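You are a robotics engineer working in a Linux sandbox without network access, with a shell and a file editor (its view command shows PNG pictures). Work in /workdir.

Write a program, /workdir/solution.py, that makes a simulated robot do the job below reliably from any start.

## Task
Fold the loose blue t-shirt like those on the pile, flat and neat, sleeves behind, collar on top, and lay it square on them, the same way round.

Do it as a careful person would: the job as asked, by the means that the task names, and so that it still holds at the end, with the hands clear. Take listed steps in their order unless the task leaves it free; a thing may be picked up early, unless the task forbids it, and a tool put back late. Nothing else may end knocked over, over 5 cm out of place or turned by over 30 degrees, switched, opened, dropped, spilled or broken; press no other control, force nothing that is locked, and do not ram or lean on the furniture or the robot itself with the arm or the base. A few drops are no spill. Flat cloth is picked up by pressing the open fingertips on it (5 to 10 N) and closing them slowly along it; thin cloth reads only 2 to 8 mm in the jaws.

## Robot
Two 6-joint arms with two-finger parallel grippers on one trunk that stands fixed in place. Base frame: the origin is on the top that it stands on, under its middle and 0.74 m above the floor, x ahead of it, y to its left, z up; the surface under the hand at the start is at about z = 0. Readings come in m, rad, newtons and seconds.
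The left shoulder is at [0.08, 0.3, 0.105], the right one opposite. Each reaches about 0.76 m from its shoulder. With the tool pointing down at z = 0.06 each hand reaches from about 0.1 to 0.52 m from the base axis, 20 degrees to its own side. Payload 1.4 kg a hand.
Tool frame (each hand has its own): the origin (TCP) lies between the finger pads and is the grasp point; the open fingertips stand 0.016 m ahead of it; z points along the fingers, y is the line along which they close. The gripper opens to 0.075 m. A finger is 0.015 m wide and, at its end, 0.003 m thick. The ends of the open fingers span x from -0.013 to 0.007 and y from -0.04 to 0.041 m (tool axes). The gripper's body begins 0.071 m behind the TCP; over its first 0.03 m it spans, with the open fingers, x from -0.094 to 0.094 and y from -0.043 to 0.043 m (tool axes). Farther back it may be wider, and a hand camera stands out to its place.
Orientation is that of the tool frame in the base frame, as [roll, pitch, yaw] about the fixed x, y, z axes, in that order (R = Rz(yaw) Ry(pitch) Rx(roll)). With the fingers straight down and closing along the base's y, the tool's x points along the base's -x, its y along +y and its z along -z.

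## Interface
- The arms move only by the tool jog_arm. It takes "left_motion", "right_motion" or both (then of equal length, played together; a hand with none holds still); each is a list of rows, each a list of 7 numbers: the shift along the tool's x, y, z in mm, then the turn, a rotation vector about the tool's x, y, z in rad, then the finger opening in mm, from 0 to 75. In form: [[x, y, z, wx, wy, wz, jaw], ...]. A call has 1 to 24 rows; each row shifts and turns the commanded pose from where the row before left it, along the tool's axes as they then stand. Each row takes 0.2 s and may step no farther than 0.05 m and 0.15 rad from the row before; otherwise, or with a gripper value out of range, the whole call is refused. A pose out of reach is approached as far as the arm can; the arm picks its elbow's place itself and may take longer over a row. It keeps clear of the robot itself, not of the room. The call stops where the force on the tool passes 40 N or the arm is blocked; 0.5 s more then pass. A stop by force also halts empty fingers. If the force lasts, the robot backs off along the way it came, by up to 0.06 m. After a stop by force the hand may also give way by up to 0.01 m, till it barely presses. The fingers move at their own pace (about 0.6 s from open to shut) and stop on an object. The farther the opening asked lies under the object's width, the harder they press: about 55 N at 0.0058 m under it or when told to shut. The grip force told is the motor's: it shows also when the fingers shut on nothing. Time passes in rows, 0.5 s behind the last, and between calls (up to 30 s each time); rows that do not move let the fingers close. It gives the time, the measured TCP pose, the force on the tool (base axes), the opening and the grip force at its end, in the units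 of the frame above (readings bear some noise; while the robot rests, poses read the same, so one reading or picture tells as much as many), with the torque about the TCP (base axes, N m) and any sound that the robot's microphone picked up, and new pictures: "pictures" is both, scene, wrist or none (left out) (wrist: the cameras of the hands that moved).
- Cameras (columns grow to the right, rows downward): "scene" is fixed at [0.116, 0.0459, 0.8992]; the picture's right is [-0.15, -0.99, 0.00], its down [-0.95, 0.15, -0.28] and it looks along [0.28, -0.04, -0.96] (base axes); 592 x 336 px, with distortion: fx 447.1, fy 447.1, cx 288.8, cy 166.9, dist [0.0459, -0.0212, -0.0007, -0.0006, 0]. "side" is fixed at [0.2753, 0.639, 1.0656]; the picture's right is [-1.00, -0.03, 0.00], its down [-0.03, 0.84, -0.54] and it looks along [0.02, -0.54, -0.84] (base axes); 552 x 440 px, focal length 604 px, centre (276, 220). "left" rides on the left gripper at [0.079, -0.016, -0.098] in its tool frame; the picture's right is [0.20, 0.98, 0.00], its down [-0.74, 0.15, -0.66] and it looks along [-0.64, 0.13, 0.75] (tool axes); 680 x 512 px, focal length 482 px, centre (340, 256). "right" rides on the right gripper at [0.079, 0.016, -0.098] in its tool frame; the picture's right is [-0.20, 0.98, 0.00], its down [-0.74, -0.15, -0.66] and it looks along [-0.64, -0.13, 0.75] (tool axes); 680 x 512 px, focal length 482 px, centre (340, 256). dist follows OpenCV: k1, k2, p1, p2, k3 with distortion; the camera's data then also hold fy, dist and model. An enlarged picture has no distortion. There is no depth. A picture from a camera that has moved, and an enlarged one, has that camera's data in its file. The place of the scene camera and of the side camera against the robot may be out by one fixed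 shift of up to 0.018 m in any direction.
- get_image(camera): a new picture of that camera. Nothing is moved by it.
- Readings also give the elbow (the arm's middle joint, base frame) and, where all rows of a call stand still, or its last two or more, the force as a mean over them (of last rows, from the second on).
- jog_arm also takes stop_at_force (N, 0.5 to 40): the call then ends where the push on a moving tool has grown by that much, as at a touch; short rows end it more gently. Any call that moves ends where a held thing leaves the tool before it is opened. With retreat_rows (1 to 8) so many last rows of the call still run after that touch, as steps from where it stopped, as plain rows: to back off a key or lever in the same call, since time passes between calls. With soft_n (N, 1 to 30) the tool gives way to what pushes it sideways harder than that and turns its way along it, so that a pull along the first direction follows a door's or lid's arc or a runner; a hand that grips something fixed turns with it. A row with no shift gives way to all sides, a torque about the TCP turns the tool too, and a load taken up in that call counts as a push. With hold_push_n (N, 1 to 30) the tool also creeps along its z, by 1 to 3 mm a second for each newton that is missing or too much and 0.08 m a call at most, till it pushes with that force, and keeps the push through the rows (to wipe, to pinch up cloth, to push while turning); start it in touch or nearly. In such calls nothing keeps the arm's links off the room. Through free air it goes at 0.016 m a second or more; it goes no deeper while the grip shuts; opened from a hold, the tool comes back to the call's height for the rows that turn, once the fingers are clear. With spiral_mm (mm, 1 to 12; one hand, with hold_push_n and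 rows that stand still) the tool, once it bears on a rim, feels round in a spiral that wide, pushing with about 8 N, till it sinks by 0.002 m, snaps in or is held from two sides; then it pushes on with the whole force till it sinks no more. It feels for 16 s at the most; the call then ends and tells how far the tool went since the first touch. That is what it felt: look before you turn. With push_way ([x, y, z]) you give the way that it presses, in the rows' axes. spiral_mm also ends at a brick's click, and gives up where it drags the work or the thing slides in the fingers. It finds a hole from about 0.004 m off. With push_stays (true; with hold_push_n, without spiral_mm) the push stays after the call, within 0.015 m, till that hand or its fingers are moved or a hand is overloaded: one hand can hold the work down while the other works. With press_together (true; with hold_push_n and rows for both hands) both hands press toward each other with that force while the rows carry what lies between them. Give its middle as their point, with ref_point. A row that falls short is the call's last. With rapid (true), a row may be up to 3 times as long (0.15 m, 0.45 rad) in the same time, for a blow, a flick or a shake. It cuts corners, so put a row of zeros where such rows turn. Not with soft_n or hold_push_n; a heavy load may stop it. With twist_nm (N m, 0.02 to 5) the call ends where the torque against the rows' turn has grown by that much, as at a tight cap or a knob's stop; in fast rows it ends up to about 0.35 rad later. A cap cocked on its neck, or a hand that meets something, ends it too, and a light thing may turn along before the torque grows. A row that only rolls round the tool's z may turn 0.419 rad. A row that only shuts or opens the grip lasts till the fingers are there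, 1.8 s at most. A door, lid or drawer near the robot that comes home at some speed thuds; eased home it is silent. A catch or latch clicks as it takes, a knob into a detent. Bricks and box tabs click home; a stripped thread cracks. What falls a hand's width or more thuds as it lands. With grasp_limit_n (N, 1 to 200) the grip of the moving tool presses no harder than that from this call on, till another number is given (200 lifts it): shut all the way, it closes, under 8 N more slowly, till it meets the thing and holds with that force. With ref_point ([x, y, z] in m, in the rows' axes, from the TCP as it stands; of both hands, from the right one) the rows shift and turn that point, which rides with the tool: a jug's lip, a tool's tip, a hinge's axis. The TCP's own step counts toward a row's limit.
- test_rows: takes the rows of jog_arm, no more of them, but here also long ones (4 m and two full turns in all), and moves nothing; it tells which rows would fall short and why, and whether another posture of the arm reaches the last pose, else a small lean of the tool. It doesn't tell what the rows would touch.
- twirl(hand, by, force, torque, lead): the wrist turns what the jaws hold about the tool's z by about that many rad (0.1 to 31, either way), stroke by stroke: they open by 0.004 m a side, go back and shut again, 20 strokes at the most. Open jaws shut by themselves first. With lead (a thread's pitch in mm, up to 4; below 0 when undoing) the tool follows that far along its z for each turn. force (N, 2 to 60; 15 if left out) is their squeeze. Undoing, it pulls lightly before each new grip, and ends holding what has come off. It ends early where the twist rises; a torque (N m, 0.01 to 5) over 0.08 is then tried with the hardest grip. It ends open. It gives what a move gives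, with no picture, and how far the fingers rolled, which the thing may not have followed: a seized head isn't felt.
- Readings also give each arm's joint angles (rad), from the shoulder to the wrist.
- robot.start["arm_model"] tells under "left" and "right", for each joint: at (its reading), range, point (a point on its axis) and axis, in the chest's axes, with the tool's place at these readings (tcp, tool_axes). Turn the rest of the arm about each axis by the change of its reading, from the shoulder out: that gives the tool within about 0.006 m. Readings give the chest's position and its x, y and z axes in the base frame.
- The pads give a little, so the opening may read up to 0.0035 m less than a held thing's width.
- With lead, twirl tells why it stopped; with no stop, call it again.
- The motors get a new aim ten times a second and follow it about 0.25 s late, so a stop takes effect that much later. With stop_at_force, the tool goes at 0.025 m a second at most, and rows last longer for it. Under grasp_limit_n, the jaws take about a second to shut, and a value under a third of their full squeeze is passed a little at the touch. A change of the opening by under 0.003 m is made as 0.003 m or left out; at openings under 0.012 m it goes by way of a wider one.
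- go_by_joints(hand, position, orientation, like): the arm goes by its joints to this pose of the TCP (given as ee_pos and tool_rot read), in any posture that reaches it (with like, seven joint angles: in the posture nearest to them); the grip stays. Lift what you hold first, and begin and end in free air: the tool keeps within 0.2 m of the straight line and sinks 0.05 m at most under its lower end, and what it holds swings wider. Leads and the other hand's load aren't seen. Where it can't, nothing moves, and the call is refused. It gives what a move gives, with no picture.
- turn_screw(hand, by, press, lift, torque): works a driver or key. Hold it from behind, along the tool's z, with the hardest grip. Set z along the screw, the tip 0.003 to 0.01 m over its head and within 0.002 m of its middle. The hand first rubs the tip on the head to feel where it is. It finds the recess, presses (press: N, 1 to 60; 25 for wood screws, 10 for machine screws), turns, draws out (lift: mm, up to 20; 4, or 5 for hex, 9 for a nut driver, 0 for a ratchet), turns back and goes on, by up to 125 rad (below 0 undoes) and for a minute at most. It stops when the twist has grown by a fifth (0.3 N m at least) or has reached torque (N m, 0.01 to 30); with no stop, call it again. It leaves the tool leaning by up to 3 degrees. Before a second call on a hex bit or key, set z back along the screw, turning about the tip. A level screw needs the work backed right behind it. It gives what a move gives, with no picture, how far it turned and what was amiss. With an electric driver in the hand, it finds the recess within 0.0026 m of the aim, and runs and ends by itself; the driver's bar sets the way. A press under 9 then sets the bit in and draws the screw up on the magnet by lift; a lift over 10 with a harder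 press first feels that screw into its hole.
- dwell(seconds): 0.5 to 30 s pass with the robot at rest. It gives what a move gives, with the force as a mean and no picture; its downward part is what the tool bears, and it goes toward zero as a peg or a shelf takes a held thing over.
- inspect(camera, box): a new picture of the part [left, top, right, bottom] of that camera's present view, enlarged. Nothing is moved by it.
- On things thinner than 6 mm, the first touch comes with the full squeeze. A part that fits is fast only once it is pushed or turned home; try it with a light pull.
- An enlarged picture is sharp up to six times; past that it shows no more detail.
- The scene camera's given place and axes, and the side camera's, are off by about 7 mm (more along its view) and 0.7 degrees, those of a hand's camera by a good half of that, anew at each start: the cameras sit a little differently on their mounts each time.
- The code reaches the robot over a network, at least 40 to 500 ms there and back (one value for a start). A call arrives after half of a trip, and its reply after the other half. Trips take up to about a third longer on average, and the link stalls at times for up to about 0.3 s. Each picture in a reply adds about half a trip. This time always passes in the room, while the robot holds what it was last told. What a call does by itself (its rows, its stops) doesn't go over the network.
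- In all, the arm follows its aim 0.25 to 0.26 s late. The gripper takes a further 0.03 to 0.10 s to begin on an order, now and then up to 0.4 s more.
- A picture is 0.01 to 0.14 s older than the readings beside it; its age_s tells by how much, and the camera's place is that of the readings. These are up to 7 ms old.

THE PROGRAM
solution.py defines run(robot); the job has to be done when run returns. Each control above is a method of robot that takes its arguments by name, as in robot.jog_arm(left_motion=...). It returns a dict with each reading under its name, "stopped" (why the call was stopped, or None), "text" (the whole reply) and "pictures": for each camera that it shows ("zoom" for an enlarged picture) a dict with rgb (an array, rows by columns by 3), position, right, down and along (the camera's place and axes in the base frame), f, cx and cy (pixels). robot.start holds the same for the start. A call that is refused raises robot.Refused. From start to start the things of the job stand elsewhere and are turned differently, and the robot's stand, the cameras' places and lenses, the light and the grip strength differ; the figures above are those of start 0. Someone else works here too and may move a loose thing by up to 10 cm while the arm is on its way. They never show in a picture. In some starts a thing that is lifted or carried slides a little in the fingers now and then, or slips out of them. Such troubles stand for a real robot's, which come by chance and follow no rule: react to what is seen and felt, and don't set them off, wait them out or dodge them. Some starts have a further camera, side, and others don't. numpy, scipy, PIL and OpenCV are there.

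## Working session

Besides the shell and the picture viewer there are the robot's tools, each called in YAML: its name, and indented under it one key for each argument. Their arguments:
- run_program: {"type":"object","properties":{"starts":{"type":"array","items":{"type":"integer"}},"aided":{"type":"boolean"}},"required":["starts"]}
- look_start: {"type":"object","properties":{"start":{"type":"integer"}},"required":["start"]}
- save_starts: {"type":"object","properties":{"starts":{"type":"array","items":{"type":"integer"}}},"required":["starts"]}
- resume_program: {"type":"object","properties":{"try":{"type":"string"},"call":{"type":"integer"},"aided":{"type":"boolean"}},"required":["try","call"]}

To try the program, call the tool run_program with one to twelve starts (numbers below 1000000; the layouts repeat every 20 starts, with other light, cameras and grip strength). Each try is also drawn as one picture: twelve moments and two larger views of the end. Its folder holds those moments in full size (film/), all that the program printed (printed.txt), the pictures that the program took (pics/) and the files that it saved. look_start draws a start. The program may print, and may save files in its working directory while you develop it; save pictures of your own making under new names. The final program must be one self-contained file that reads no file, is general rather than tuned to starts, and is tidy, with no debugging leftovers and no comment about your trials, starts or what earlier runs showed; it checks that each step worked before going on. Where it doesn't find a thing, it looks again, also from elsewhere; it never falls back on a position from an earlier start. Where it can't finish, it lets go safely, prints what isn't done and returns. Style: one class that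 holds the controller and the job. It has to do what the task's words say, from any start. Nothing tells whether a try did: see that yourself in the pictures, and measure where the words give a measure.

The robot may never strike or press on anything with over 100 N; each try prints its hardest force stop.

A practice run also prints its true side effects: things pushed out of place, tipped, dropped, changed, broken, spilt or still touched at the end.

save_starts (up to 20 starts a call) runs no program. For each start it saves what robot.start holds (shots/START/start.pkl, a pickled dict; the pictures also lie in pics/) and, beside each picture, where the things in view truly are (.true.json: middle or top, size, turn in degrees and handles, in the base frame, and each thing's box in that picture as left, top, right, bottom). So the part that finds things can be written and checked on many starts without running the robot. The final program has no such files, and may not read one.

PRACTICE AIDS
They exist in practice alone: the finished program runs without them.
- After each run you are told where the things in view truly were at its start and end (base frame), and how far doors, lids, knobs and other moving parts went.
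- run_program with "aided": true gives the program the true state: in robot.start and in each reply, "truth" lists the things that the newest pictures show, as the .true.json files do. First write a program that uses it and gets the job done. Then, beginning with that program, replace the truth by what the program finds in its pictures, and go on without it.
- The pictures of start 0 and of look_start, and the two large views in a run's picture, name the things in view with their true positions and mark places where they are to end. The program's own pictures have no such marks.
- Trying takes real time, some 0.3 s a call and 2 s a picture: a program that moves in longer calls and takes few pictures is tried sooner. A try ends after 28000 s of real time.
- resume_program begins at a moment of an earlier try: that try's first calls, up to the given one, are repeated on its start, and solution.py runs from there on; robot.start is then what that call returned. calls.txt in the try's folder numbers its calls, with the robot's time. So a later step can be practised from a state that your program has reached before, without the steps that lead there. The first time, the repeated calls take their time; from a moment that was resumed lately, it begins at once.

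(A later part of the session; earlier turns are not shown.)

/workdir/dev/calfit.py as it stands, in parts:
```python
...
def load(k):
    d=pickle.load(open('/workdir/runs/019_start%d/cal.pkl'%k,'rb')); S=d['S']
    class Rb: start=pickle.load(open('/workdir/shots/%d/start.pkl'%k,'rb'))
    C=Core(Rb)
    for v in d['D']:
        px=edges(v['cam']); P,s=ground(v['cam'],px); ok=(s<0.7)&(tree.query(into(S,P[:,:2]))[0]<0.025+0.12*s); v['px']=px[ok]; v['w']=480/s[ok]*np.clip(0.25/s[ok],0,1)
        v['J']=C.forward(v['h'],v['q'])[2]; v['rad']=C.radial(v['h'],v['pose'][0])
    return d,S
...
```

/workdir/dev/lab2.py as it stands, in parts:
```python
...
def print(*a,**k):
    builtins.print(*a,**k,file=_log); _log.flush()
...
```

View /tmp/a.png

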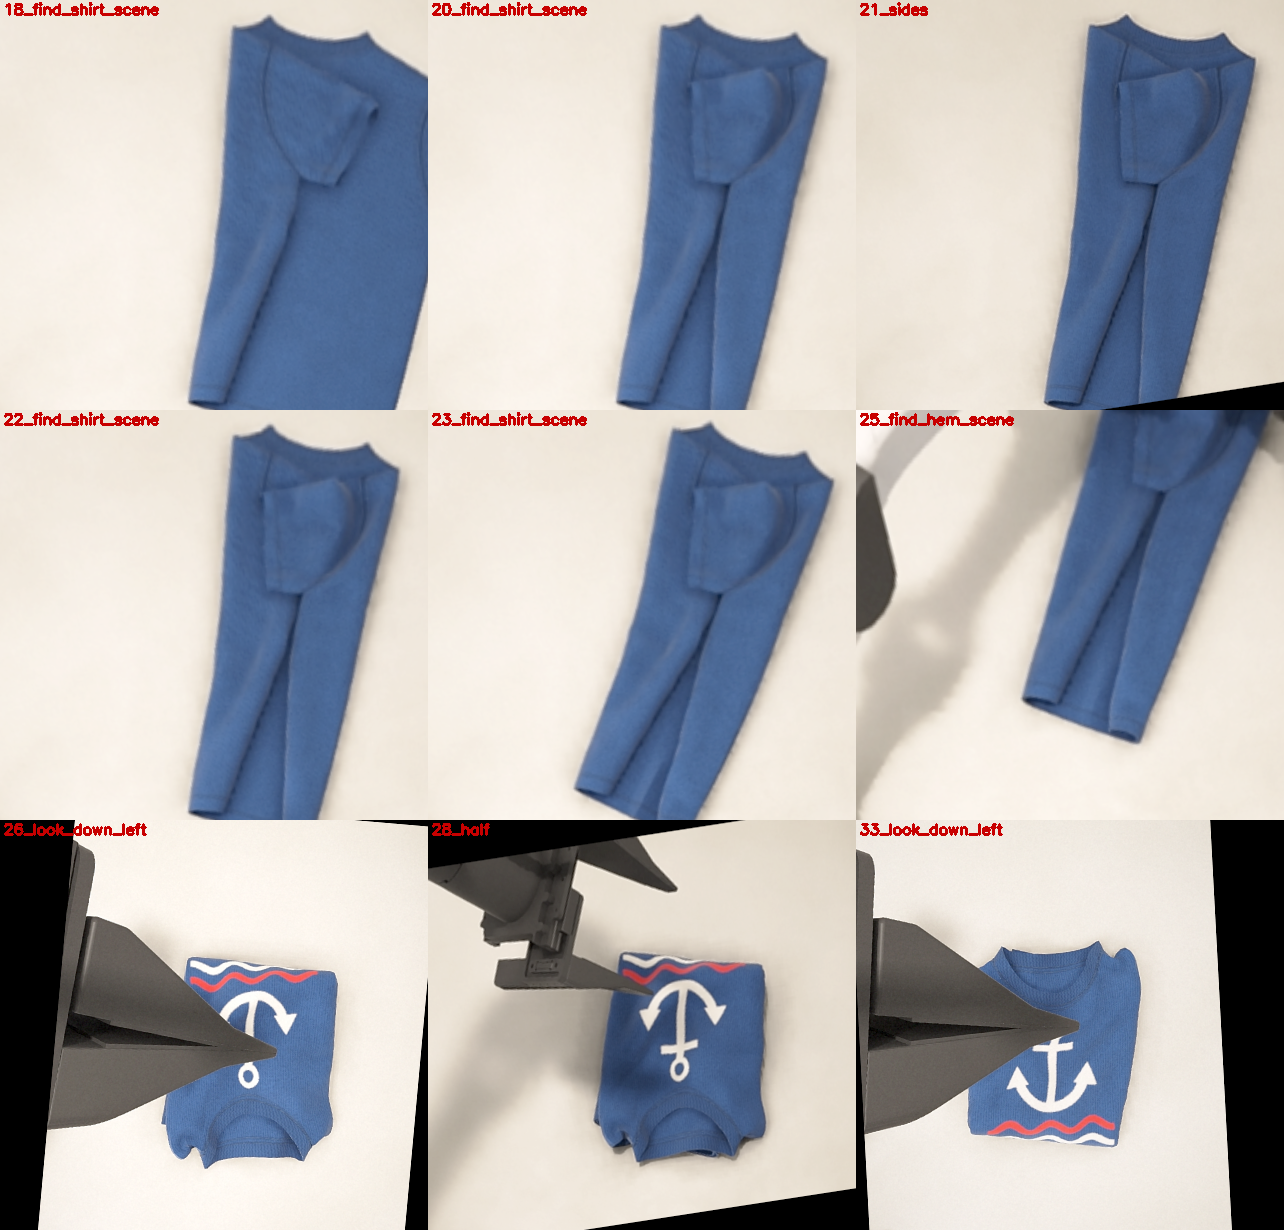

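View /tmp/b.png

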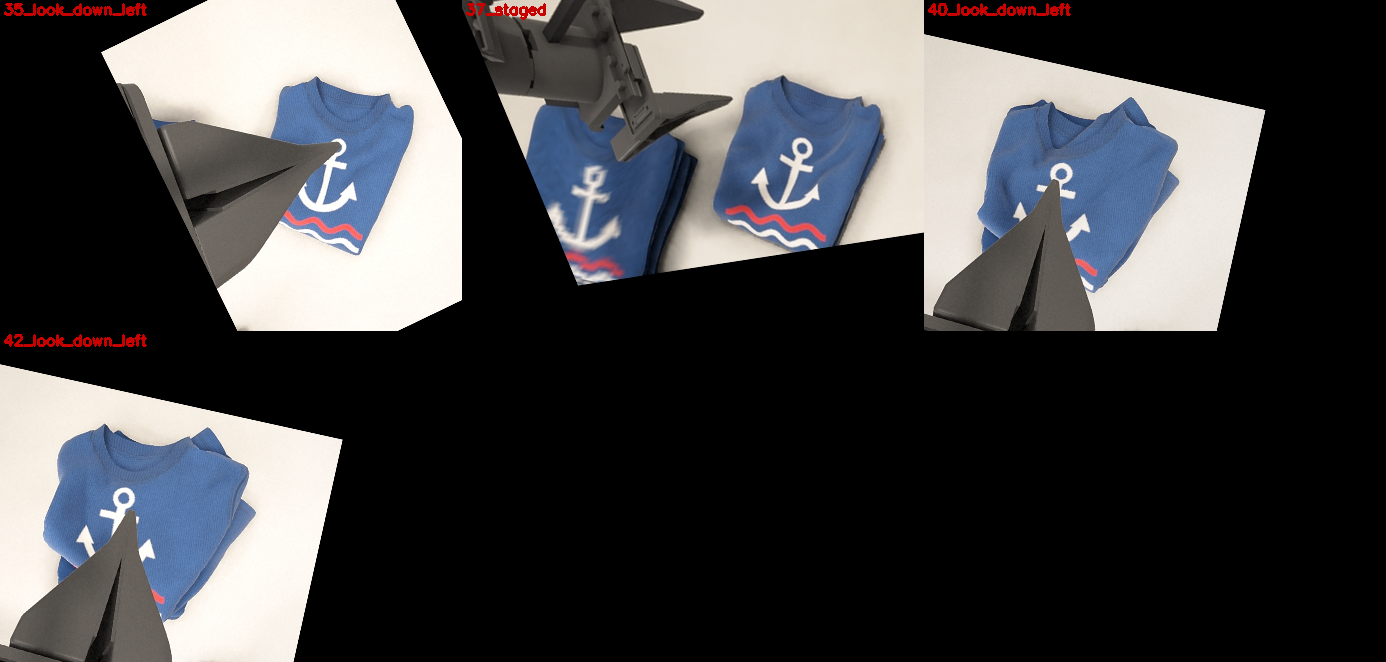

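```bash
cd /workdir; sed -n 95,162p runs/029_start206/log.txt | cut -c1-200; cat dev/stage.py dev/bites.py
```

```text
    l p[293  -1  88] err[-3 -4  0] rot[-3 -1 -1] F[ 0  1 -3] w39.9
    r p[ 257 -183   90] err[2 3 2] rot[ 1  0 -1] F[ 0  0 -2] w40.0
find_shirt.park.go rt226 t110.2 
    l p[217 473 151] err[-3  3  1] rot[1 0 0] F[4 2 3] w74.9
    r p[ 300 -300  131] err[0 0 1] rot[0 0 0] F[ 0  1 -4] w75.0
shirt [ 0.087 -0.012 -0.214] 0.8
work [ 0.08 -0.02 -0.18]
pinch.hover.go rt229 t113.3 
    r p[ 339 -321   64] err[-2 -1  0] rot[0 0 1] F[0 0 3] w46.1
strayed 0
lay_flap.pinch.press rt232 t116.9 
    r p[ 340 -320   16] err[-1  0 -3] rot[0 0 0] F[ 2 -1  5] w46.1
fold_side.lay_flap.pinch rt236 t118.5 
    r p[ 355 -313   18] err[9 3 0] rot[ 0 -2  0] F[-5  1  0] w34.3
fold_side.lay_flap.pinch rt248 t121.4 
    r p[ 357 -307   15] err[ 7 -1  0] rot[ 0 -2  0] F[-6  0  0] w2.2
fold_side.lay_flap.carry rt273 t125.7 
    r p[436 -51  44] err[-1 -4  4] rot[ 1 -2  0] F[-10  -5  -3] w2.2
fold_side.lay_flap.let_go rt283 t128.8 
    r p[439 -25  99] err[ -3  -1 -11] rot[ 5 -7 -1] F[ 2  1 -2] w30.2
find_shirt.park.go rt285 t131.4 
    r p[ 300 -300  129] err[ 0  0 -1] rot[ 0  0 -1] F[3 1 2] w74.8
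shirt [ 0.094  0.001 -0.237] 0.72
outside right 0 0.09613737551089882
sides {'name': 'blue t-shirt', 'centre': [0.314, -0.068, 0.008], 'corners': [[0.512, -0.007, 0.008], [0.107, 0.04, 0.015], [0.072, -0.092, 0.016], [0.479, -0.186, 0.004]], 'top_z': 0.037, 'own_corners
shirt [ 0.08  -0.054 -0.109] 0.72
shove.hover.go rt290 t137.7 
    l p[145 -65  75] err[-5 -3  3] rot[-1  1  0] F[-4  7 -3] w74.9
fold_half.shove.press rt301 t140.8 
    l p[143 -66  21] err[-6 -4 -1] rot[-1  1  0] F[0 0 4] w74.9
fold_half.shove rt328 t144.0 
    l p[156 -14  19] err[-6  1 -3] rot[1 2 0] F[ 1 -6  4] w75.0
fold_half.shove.rise rt339 t145.6 
    l p[161 -23  89] err[-2 -7 -3] rot[-1  1  0] F[ 0 -1 -2] w74.9
find_shirt.park.go rt343 t150.7 
    l p[220 472 151] err[0 2 1] rot[0 0 1] F[4 2 3] w74.9
shirt [ 0.085 -0.003 -0.256] 0.71
pinch.hover.go rt349 t156.4 
    l p[511 -25  79] err[-4 -3 12] rot[ 0 -1  0] F[-9  4 -2] w63.8
    r p[ 467 -188   73] err[ 1 -1  4] rot[ 0 -1  0] F[-8  0 -2] w63.8
strayed 0
take_shoulders.pinch.press rt362 t160.6 
    l p[512 -24  18] err[-6 -1 -6] rot[ -9 -13   5] F[-12   6  -2] w63.8
    r p[ 465 -187   22] err[-1  0 -1] rot[0 0 0] F[ 1 -1  7] w63.7
fold_half.take_shoulders.pinch rt371 t162.2 
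    l p[499 -24  16] err[-13   1  -6] rot[ -7 -11   4] F[-7  6  0] w51.9
    r p[ 462 -185   21] err[ 0 -2 -1] rot[0 0 0] F[ 8 -3  4] w51.9
fold_half.take_shoulders.pinch rt395 t165.1 
    l p[488 -29  19] err[-7 -1  3] rot[-7 -9  3] F[-6  4  2] w6.2
    r p[ 443 -166   16] err[ 2 -1  1] rot[ 0  0 -1] F[6 0 7] w3.4
fold_half.lay_over.carry rt419 t167.9 
    l p[590 -59  62] err[ 0 -2 24] rot[ -7 -10   2] F[-2  0  3] w5.9
    r p[ 541 -193   39] err[-2 -1  1] rot[0 0 0] F[0 0 3] w3.1
hem 0.004886161458510195 [ 0.104 -0.094] [ 0.101 -0.05 ]
fold_half.lay_over.carry rt460 t173.5 
    l p[227  44  52] err[-1  0  0] rot[0 0 0] F[-2  0  3] w5.9
    r p[ 239 -106   48] err[-3 -4 -4] rot[-1  1  0] F[0 0 3] w3.1
fold_half.lay_over.let_go rt478 t175.9 
    l p[211  42 114] err[ 3 -3  1] rot[ 0 -1  1] F[ 2  1 -4] w30.0
    r p[226 -97 111] err[ 3  3 -2] rot[ 1 -1 -1] F[ 1 -1 -3] w30.1
fold_half.park.go rt485 t179.5 
    r p[ 300 -302  128] err[ 0 -2 -2] rot[0 0 0] F[-5  0 -4] w74.3
see_folded.look_down.go rt489 t186.3 
    l p[294 -12 255] err[-1  0  2] rot[ 0 -1 -1] F[-4  1 -4] w0.0
see_folded.look_down.go rt491 t188.4 
    l p[294 -12 256] err[-1  0  3] rot[0 0 0] F[-6  1 -3] w74.6
folded [ 0.278 -0.024  3.094] [0.218 0.184] 1.0 0.8
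half {'name': 'blue t-shirt', 'centre': [0.291, -0.032, 0.017], 'corners': [[0.393, 0.035, 0.008], [0.191, 0.049, 0.027], [0.177, -0.086, 0.018], [0.371, -0.117, 0.013]], 'top_z': 0.047, 'own_corners'
"""shape of the bundle at each stage, in its own frame"""
import sys,re,ast,numpy as np
np.set_printoptions(precision=0,suppress=True,linewidth=220)
T={}
for d in sys.argv[1:]:
    L=open(d+'/log.txt').read().split('\n'); o=d[-3:]
    for st in ('sides','half','staged','laid'):
        ls=[l for l in L if l.startswith(st+' {')]
        if not ls: continue
        t=ast.literal_eval((ls[0] if st=='laid' else ls[-1])[len(st)+1:]); c=np.array(t['corners'])[:,:2]; n=np.array(t['neck'])[:2]; oc=np.array(t['own_corners'])[:2,:2]
        i=np.argsort(np.linalg.norm(c-n,axis=1)); top,low=c[i[:2]],c[i[2:]]; a=top.mean(0)-low.mean(0); a/=np.linalg.norm(a); R=np.array([a,[-a[1],a[0]]]).T
        f=lambda p:(p-c.mean(0))@R*1000; top,low=f(top),f(low); top=top[np.argsort(-top[:,1])]; low=low[np.argsort(-low[:,1])]; h=f(oc); h=h[np.argsort(-h[:,1])]
        r=[f(n)[1],top[0,1]-top[1,1],low[0,1]-low[1,1],f(n)[0]-low[:,0].mean(),f(n)[0]-h[:,0].mean(),h[0,0]-h[1,0],h[:,1].mean(),low[0,0]-low[1,0],t['top_z']*1000]; T.setdefault(st,[]).append(r)
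        o+=' | %4.0f w %3.0f %3.0f L %3.0f hem %3.0f %3.0f %3.0f sk %3.0f z %2.0f'%tuple(r) if st!='sides' else ' | %4.0f w %3.0f %3.0f'%tuple(r[:3])
    print(o)
print('neck v, top w, low w, neck-low, neck-hem, hem skew, hem v, fold skew, z')
for k,v in T.items(): print(k,np.mean(v,0),np.std(v,0))
"""bite widths (and the hand's error along x, z, force) for each pinch"""
import sys,re
for d in sys.argv[1:]:
    L=open(d+'/log.txt').read().split('\n'); o={}; 
    for i,l in enumerate(L):
        m=re.match(r'\S*?(\w+)\.pinch ',l)
        if m:
            for n in L[i+1:i+3]:
                g=re.match(r'    ([lr]) p\[(.*?)\] err\[(.*?)\] rot\[(.*?)\] F\[(.*?)\] w([\d.]+)',n)
                if g and float(g[6])<12:
                    e=g[3].split(); o.setdefault(m[1]+'_'+g[1],[]).append(g[6]+('(%s,%s,z%s,F%s)'%(e[0],e[1],g[2].split()[2],g[5].split()[2]) if 'half' in m[1] else ''))
    print(d[5:8],re.sub('.*start','',d),' | '.join(k.replace('fold_','')+' '+' '.join(v) for k,v in o.items()))
```

```bash
cd /workdir; cat > dev/dragb.py <<'E'
"""drag bite against the shear of the bundle; strip widths"""
import sys,re,ast,numpy as np
rows=[]
for d in sys.argv[1:]:
    try: L=open(d+'/log.txt').read().split('\n')
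    except: continue
    bite=None
    for i,l in enumerate(L):
        if re.match(r'\S*drag\.pinch ',l):
            g=re.search(r'w([\d.]+)',L[i+1]); 
            if float(g[1])<12: bite=float(g[1])
    R={}
    for st in ('sides','half','staged','laid'):
        ls=[l for l in L if l.startswith(st+' {')]
        if not ls: continue
        t=ast.literal_eval((ls[0] if st=='laid' else ls[-1])[len(st)+1:]); c=np.array(t['corners'])[:,:2]; n=np.array(t['neck'])[:2]; oc=np.array(t['own_corners'])[:2,:2]
        i=np.argsort(np.linalg.norm(c-n,axis=1)); top,low=c[i[:2]],c[i[2:]]; a=top.mean(0)-low.mean(0); a/=np.linalg.norm(a); Rm=np.array([a,[-a[1],a[0]]]).T
        f=lambda p:(p-c.mean(0))@Rm*1000; top,low=f(top),f(low); top=top[np.argsort(-top[:,1])]; low=low[np.argsort(-low[:,1])]; h=f(oc); h=h[np.argsort(-h[:,1])]
        R[st]=[f(n)[1],top[0,1]-top[1,1],low[0,1]-low[1,1],f(n)[0]-low[:,0].mean(),f(n)[0]-h[:,0].mean(),h[0,0]-h[1,0],h[:,1].mean()]
    if len(R)<4 or bite is None: continue
    sh=lambda s:R[s][0]-R[s][6]
    rows.append((bite,d[5:8],d[-3:],R['sides'][2],R['staged'][2],sh('half'),sh('staged'),sh('laid'),R['laid'][1],R['laid'][3],R['laid'][4]))
for r in sorted(rows): print('bite %.1f %s %s hemw %3.0f foldw %3.0f neck-hem v: half %3.0f staged %3.0f laid %3.0f  topw %3.0f L %3.0f over %3.0f'%r)
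E
python3 dev/dragb.py runs/02[6-9]_*
```

```text
bite 4.1 029 206 hemw 136 foldw 153 neck-hem v: half  28 staged  25 laid  87  topw 194 L 159 over -25
bite 4.6 027 170 hemw 171 foldw 175 neck-hem v: half   5 staged  18 laid  24  topw 190 L 195 over  17
bite 5.0 026 140 hemw 176 foldw 170 neck-hem v: half  -1 staged  -9 laid   3  topw 187 L 196 over  15
bite 5.1 029 202 hemw 154 foldw 169 neck-hem v: half   2 staged  -2 laid  15  topw 187 L 200 over  25
bite 5.3 028 186 hemw 175 foldw 189 neck-hem v: half  -8 staged  -7 laid  11  topw 183 L 207 over  39
bite 5.4 029 215 hemw 168 foldw 181 neck-hem v: half   2 staged  -5 laid   9  topw 179 L 194 over  20
bite 5.9 028 189 hemw 165 foldw 174 neck-hem v: half   3 staged  -6 laid  10  topw 174 L 198 over  22
bite 6.1 027 166 hemw 164 foldw 174 neck-hem v: half  10 staged  14 laid  22  topw 173 L 202 over  31
bite 6.1 029 213 hemw 172 foldw 176 neck-hem v: half  -7 staged -10 laid  12  topw 162 L 200 over  26
bite 6.2 029 205 hemw 179 foldw 173 neck-hem v: half   8 staged   5 laid  20  topw 182 L 185 over   1
bite 6.4 026 149 hemw 174 foldw 171 neck-hem v: half   2 staged  -1 laid  15  topw 188 L 203 over  19
bite 6.5 027 178 hemw 162 foldw 161 neck-hem v: half  -6 staged  -6 laid   7  topw 176 L 196 over  19
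bite 6.5 029 214 hemw 177 foldw 186 neck-hem v: half  -7 staged  -6 laid  24  topw 198 L 190 over  17
bite 6.7 026 153 hemw 171 foldw 175 neck-hem v: half  -0 staged  -6 laid  12  topw 187 L 198 over  15
bite 6.7 029 219 hemw 157 foldw 162 neck-hem v: half   7 staged   5 laid  20  topw 185 L 196 over  16
bite 6.8 027 160 hemw 183 foldw 185 neck-hem v: half  -1 staged  -2 laid  18  topw 187 L 198 over  14
bite 6.8 027 172 hemw 165 foldw 165 neck-hem v: half   2 staged  -2 laid  12  topw 186 L 196 over  17
bite 6.8 028 182 hemw 173 foldw 172 neck-hem v: half  -8 staged -11 laid   7  topw 172 L 199 over  23
bite 6.8 029 210 hemw 168 foldw 175 neck-hem v: half   4 staged  -0 laid  23  topw 189 L 199 over  21
bite 6.9 026 154 hemw 177 foldw 182 neck-hem v: half  -3 staged  -6 laid  19  topw 175 L 193 over   3
bite 6.9 029 200 hemw 180 foldw 178 neck-hem v: half  11 staged  10 laid  27  topw 201 L 198 over  17
bite 7.0 026 148 hemw 173 foldw 172 neck-hem v: half   4 staged  -2 laid  19  topw 196 L 186 over   5
bite 7.0 027 164 hemw 147 foldw 165 neck-hem v: half   2 staged  14 laid  32  topw 173 L 196 over  15
bite 7.2 027 167 hemw 183 foldw 181 neck-hem v: half  14 staged   8 laid  23  topw 193 L 192 over  10
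bite 7.2 028 195 hemw 168 foldw 176 neck-hem v: half   2 staged  -9 laid   8  topw 180 L 197 over  29
bite 7.4 027 161 hemw 166 foldw 179 neck-hem v: half   2 staged   4 laid  18  topw 184 L 196 over  18
bite 7.4 028 199 hemw 166 foldw 158 neck-hem v: half  -1 staged  -4 laid  14  topw 180 L 198 over  23
bite 7.5 026 142 hemw 182 foldw 173 neck-hem v: half  -4 staged  -5 laid  11  topw 193 L 195 over  19
bite 7.5 028 188 hemw 170 foldw 176 neck-hem v: half   0 staged  -5 laid   8  topw 177 L 202 over  24
bite 7.6 029 216 hemw 186 foldw 174 neck-hem v: half   6 staged   1 laid  16  topw 180 L 205 over  21
bite 7.7 027 163 hemw 178 foldw 183 neck-hem v: half  -4 staged  -8 laid  11  topw 193 L 201 over  17
bite 7.8 026 143 hemw 224 foldw 186 neck-hem v: half  14 staged   6 laid  25  topw 205 L 191 over  -6
bite 8.0 027 179 hemw 162 foldw 168 neck-hem v: half  13 staged   2 laid  22  topw 188 L 198 over  16
bite 8.1 028 193 hemw 164 foldw 171 neck-hem v: half  -8 staged -10 laid  19  topw 169 L 191 over   9
bite 8.2 026 147 hemw 194 foldw 171 neck-hem v: half   6 staged   6 laid  29  topw 200 L 200 over  11
bite 8.2 026 156 hemw 158 foldw 159 neck-hem v: half   1 staged   6 laid  23  topw 182 L 196 over  16
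bite 8.3 026 145 hemw 187 foldw 172 neck-hem v: half   6 staged   4 laid  30  topw 204 L 191 over   6
bite 8.3 028 197 hemw 178 foldw 174 neck-hem v: half  -0 staged  -9 laid   5  topw 190 L 206 over  29
bite 8.3 029 204 hemw 154 foldw 160 neck-hem v: half   6 staged   0 laid  19  topw 190 L 194 over  14
bite 8.4 029 209 hemw 179 foldw 185 neck-hem v: half   6 staged  -1 laid   6  topw 183 L 187 over   9
bite 8.6 027 174 hemw 171 foldw 173 neck-hem v: half   8 staged   4 laid  16  topw 182 L 194 over  22
bite 8.6 028 190 hemw 162 foldw 171 neck-hem v: half   2 staged  10 laid  25  topw 185 L 195 over  28
bite 8.7 026 155 hemw 172 foldw 173 neck-hem v: half  -8 staged  -9 laid   2  topw 170 L 189 over   2
bite 8.7 027 171 hemw 185 foldw 185 neck-hem v: half  -3 staged  -7 laid  11  topw 196 L 190 over  18
bite 8.7 028 184 hemw 171 foldw 179 neck-hem v: half   6 staged  11 laid  23  topw 174 L 194 over  12
bite 8.8 028 185 hemw 177 foldw 175 neck-hem v: half   8 staged   8 laid  34  topw 184 L 201 over  26
bite 9.0 028 196 hemw 156 foldw 162 neck-hem v: half -11 staged  -7 laid  11  topw 186 L 198 over  23
```

```bash
cd /workdir; cat dev/last.py; python3 dev/last.py /tmp/a.png 4 runs/029_*; grep -h "^folded" runs/029_*/log.txt | awk '{print}' | head -0; for d in runs/029_*; do echo $d $(grep "^folded" $d/log.txt | sed 's/.*\] \[//; s/\].*//' | tr '\n' '|'); done
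```

```text
"""usage: [I=n] last.py out cols runs... : the pair of overhead pictures from the end (I pairs back), merged and laid flat round the true pile"""
import sys,glob,re,os; sys.path.insert(0,'/workdir/dev')
from base import *
P=np.load('/workdir/dev/piles.npy'); out,cols=sys.argv[1],int(sys.argv[2]); ims=[]
RES=float(os.environ.get('RES',0.0009)); Z=float(os.environ.get('Z',0.052))
for d in sys.argv[3:]:
    k=int(re.sub('.*start','',d))%20; fs=sorted(glob.glob(d+'/[0-9]*_look_down_left.png'),key=lambda f:int(os.path.basename(f).split('_')[0]))
    for j in [int(x) for x in os.environ.get('I','0').split(',')]:
        L=[]
        for f in fs[len(fs)-2-2*j:len(fs)-2*j]:
            c=loadcam(f); u,v=np.meshgrid(np.arange(0.16,-0.16,-RES),np.arange(0.145,-0.145,-RES),indexing='ij')
            x,y,a=P[k]; pts=np.stack([x+u*np.cos(a)-v*np.sin(a),y+u*np.sin(a)+v*np.cos(a),0*u+Z],-1)
            px=(project(c,pts.reshape(-1,3)).reshape(*u.shape,2)-0.5).astype(np.float32)
            L.append(cv2.remap(c['rgb'],px[...,0],px[...,1],cv2.INTER_LINEAR)[...,::-1].copy())
        g=L[1].astype(int); dark=(np.ptp(g,axis=2)<0.3*g.max(2)+6)&(g.max(2)<0.45*np.percentile(g.max(2),95))
        dark=cv2.dilate(cv2.erode(dark.astype(np.uint8),np.ones((5,5))),np.ones((13,13)))>0
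        im=np.where(dark[...,None],L[0],L[1]); im=(255*(im/255.)**0.7).astype(np.uint8)
        cv2.rectangle(im,(int((0.145-0.0945)/RES),int((0.16-0.1145)/RES)),(int((0.145+0.0945)/RES),int((0.16+0.1145)/RES)),(0,255,0),1)
        cv2.putText(im,re.sub('.*start','',d),(3,14),0,0.5,(0,0,200),2); ims.append(im)
while len(ims)%cols: ims.append(ims[0]*0)
cv2.imwrite(out,np.vstack([np.hstack(ims[i:i+cols]) for i in range(0,len(ims),cols)]))
runs/029_start200 0.228 0.199|0.221 0.186|0.224 0.199|0.225 0.197|0.22 0.186|
runs/029_start202 0.221 0.19 |0.22 0.185|0.22 0.19|0.22 0.189|0.221 0.185|
runs/029_start204 0.223 0.19 |0.22 0.185|0.217 0.189|0.216 0.188|0.219 0.186|
runs/029_start205 0.225 0.19 |0.222 0.189|0.215 0.193|0.213 0.191|0.222 0.19 |
runs/029_start206 0.218 0.184|0.222 0.189|0.206 0.19 |0.205 0.189|0.224 0.189|
runs/029_start209 0.215 0.193|0.222 0.187|0.21 0.199|0.209 0.197|0.221 0.188|
runs/029_start210 0.228 0.191|0.223 0.189|0.224 0.198|0.224 0.193|0.224 0.193|0.224 0.19 |
runs/029_start213 0.226 0.194|0.218 0.186|0.222 0.199|0.222 0.196|0.218 0.186|
runs/029_start214 0.23 0.202|0.217 0.186|0.228 0.205|0.227 0.204|0.219 0.186|
runs/029_start215 0.228 0.199|0.222 0.19 |0.219 0.2 |0.221 0.198|0.219 0.198|0.223 0.19 |
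runs/029_start216 0.223 0.197|0.224 0.189|0.22 0.204|0.224 0.203|0.224 0.202|0.224 0.19 |
runs/029_start219 0.225 0.193|0.22 0.186|0.22 0.192|0.22 0.194|0.222 0.188|
```

View /tmp/a.png

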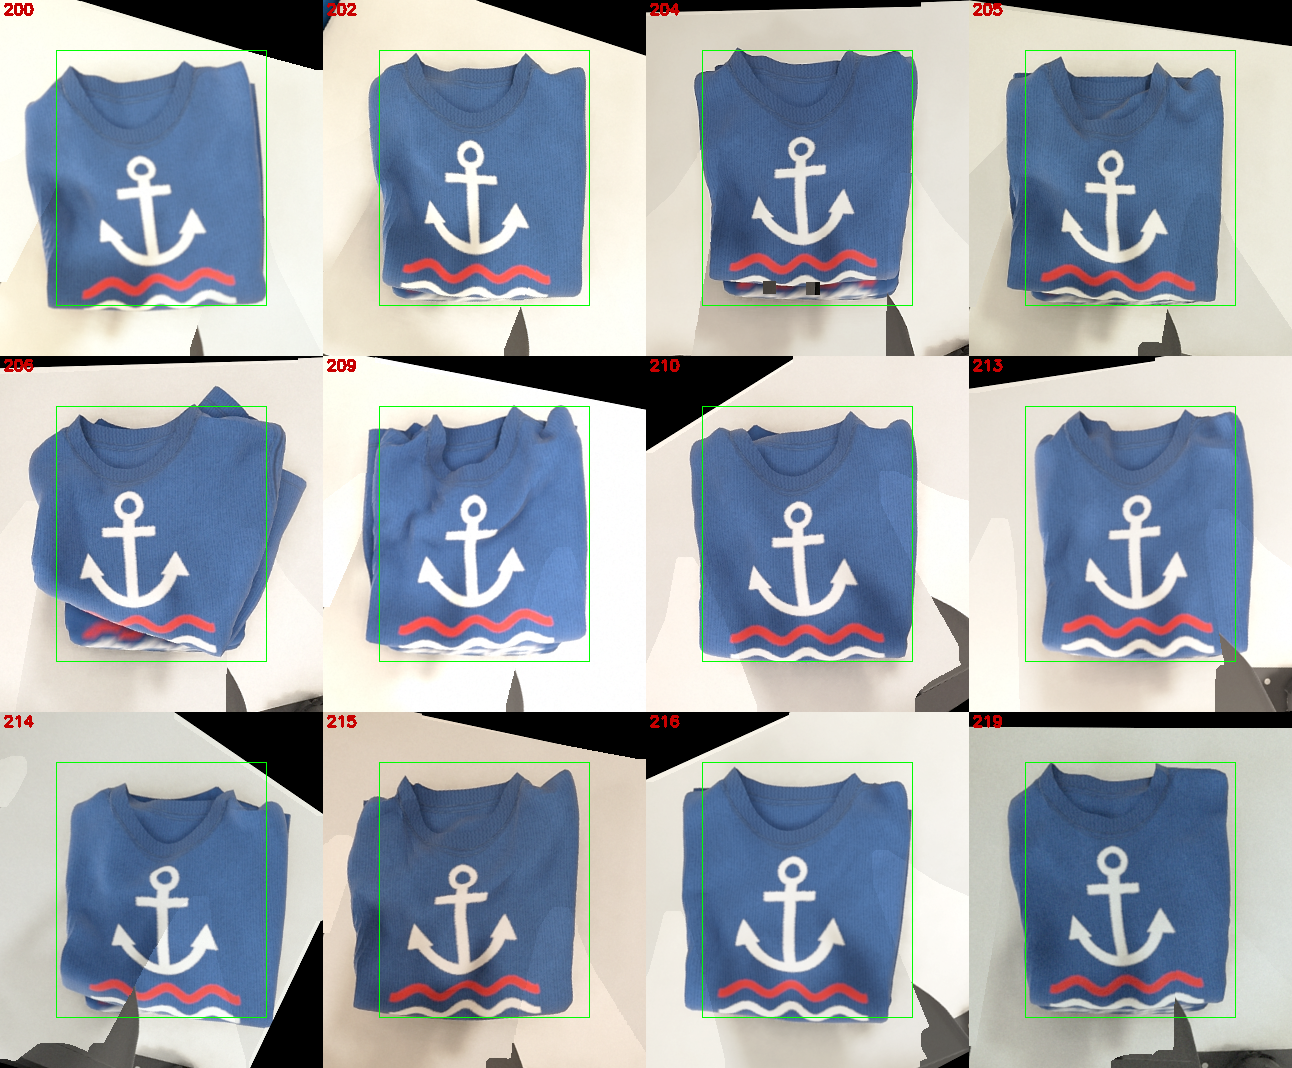

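View /workdir/runs/029_start209/film.png

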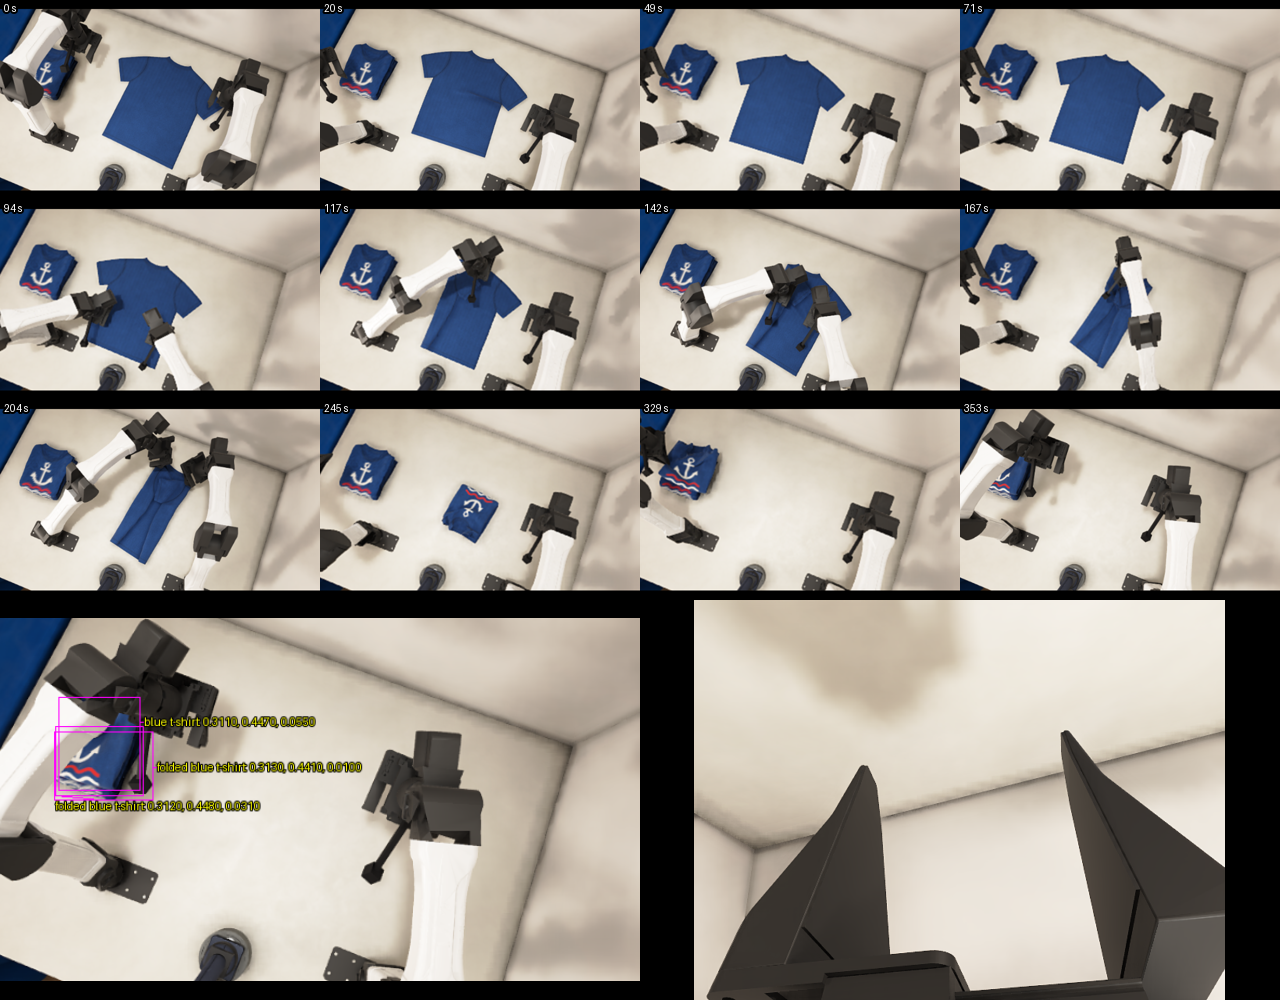

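```bash
cd /workdir; ls runs/029_start209/film runs/029_start209/pics | head -40; cat dev/k1.py; python3 -c "
import numpy as np; print(np.load('dev/piles.npy').round(3))"
```

```text
runs/029_start209/film:
00_0s.png
01_20s.png
02_49s.png
03_71s.png
04_94s.png
05_117s.png
06_142s.png
07_167s.png
08_204s.png
09_245s.png
10_329s.png
11_353s.png

runs/029_start209/pics:
000_left.json
000_left.png
000_right.json
000_right.png
000_scene.json
000_scene.png
000_side.json
000_side.png
004_scene.json
004_scene.png
006_scene.json
006_scene.png
012_scene.json
012_scene.png
014_scene.json
014_scene.png
020_scene.json
020_scene.png
021_scene.json
021_scene.png
023_left.json
023_left.png
026_left.json
026_left.png
028_left.json
"""kinematic check: python3 dev/k1.py 'python statements using b'"""
import sys,os; sys.path.insert(0,'/workdir/dev')
import fake
os.makedirs('/tmp/fk',exist_ok=True); os.chdir('/tmp/fk')
exec(open('/workdir/solution.py').read())
f=fake.Fake(int(os.environ.get('K',0))); b=Lab(f); b.save=lambda *a:0
for h in HANDS: b.anchor(h)
play=ShirtFolder.play
def pl(s,paths,**k):
    n=len(f.all); ok=play(s,paths,**k)
    import re
    A=np.array([[int(x) for x in re.findall(r'-?\d+',l)] for l in f.all[n:]])
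    rot=[int(np.degrees(np.linalg.norm(turn_vector(s.planned(h)[1]@paths[h][-1][1].T)))) for h in paths]
    if not os.environ.get('Q') or A[:,2].min()<20 or A[:,3].min()<50 or A[:,5].max()>640 or A[:,6].min()<-390 or max(rot)>4 or A[:,1].max()>3:
        builtins.print('%-28s n%d ik%d pair%d body%d tab%d xmax%d ymin%d'%('.'.join(x.f_code.co_name for x in (sys._getframe(3),sys._getframe(2))),A[:,0].sum(),A[:,1].max(),*A[:,2:5].min(0),A[:,5].max(),A[:,6].min()),'rot',rot)
    return ok
ShirtFolder.play=pl
exec(sys.argv[1])
[[ 0.236  0.496  0.489]
 [ 0.235  0.492  0.105]
 [ 0.255  0.529  0.489]
 [ 0.277  0.518  0.087]
 [ 0.317  0.372 -0.436]
 [ 0.241  0.469  0.279]
 [ 0.297  0.416 -0.244]
 [ 0.24   0.534  0.506]
 [ 0.241  0.47  -0.105]
 [ 0.313  0.448  0.052]
 [ 0.27   0.468 -0.559]
 [ 0.28   0.39   0.262]
 [ 0.327  0.524  0.524]
 [ 0.224  0.483  0.017]
 [ 0.259  0.358  0.244]
 [ 0.243  0.469  0.332]
 [ 0.276  0.437 -0.506]
 [ 0.28   0.474 -0.035]
 [ 0.237  0.521  0.227]
 [ 0.256  0.432 -0.017]]
```

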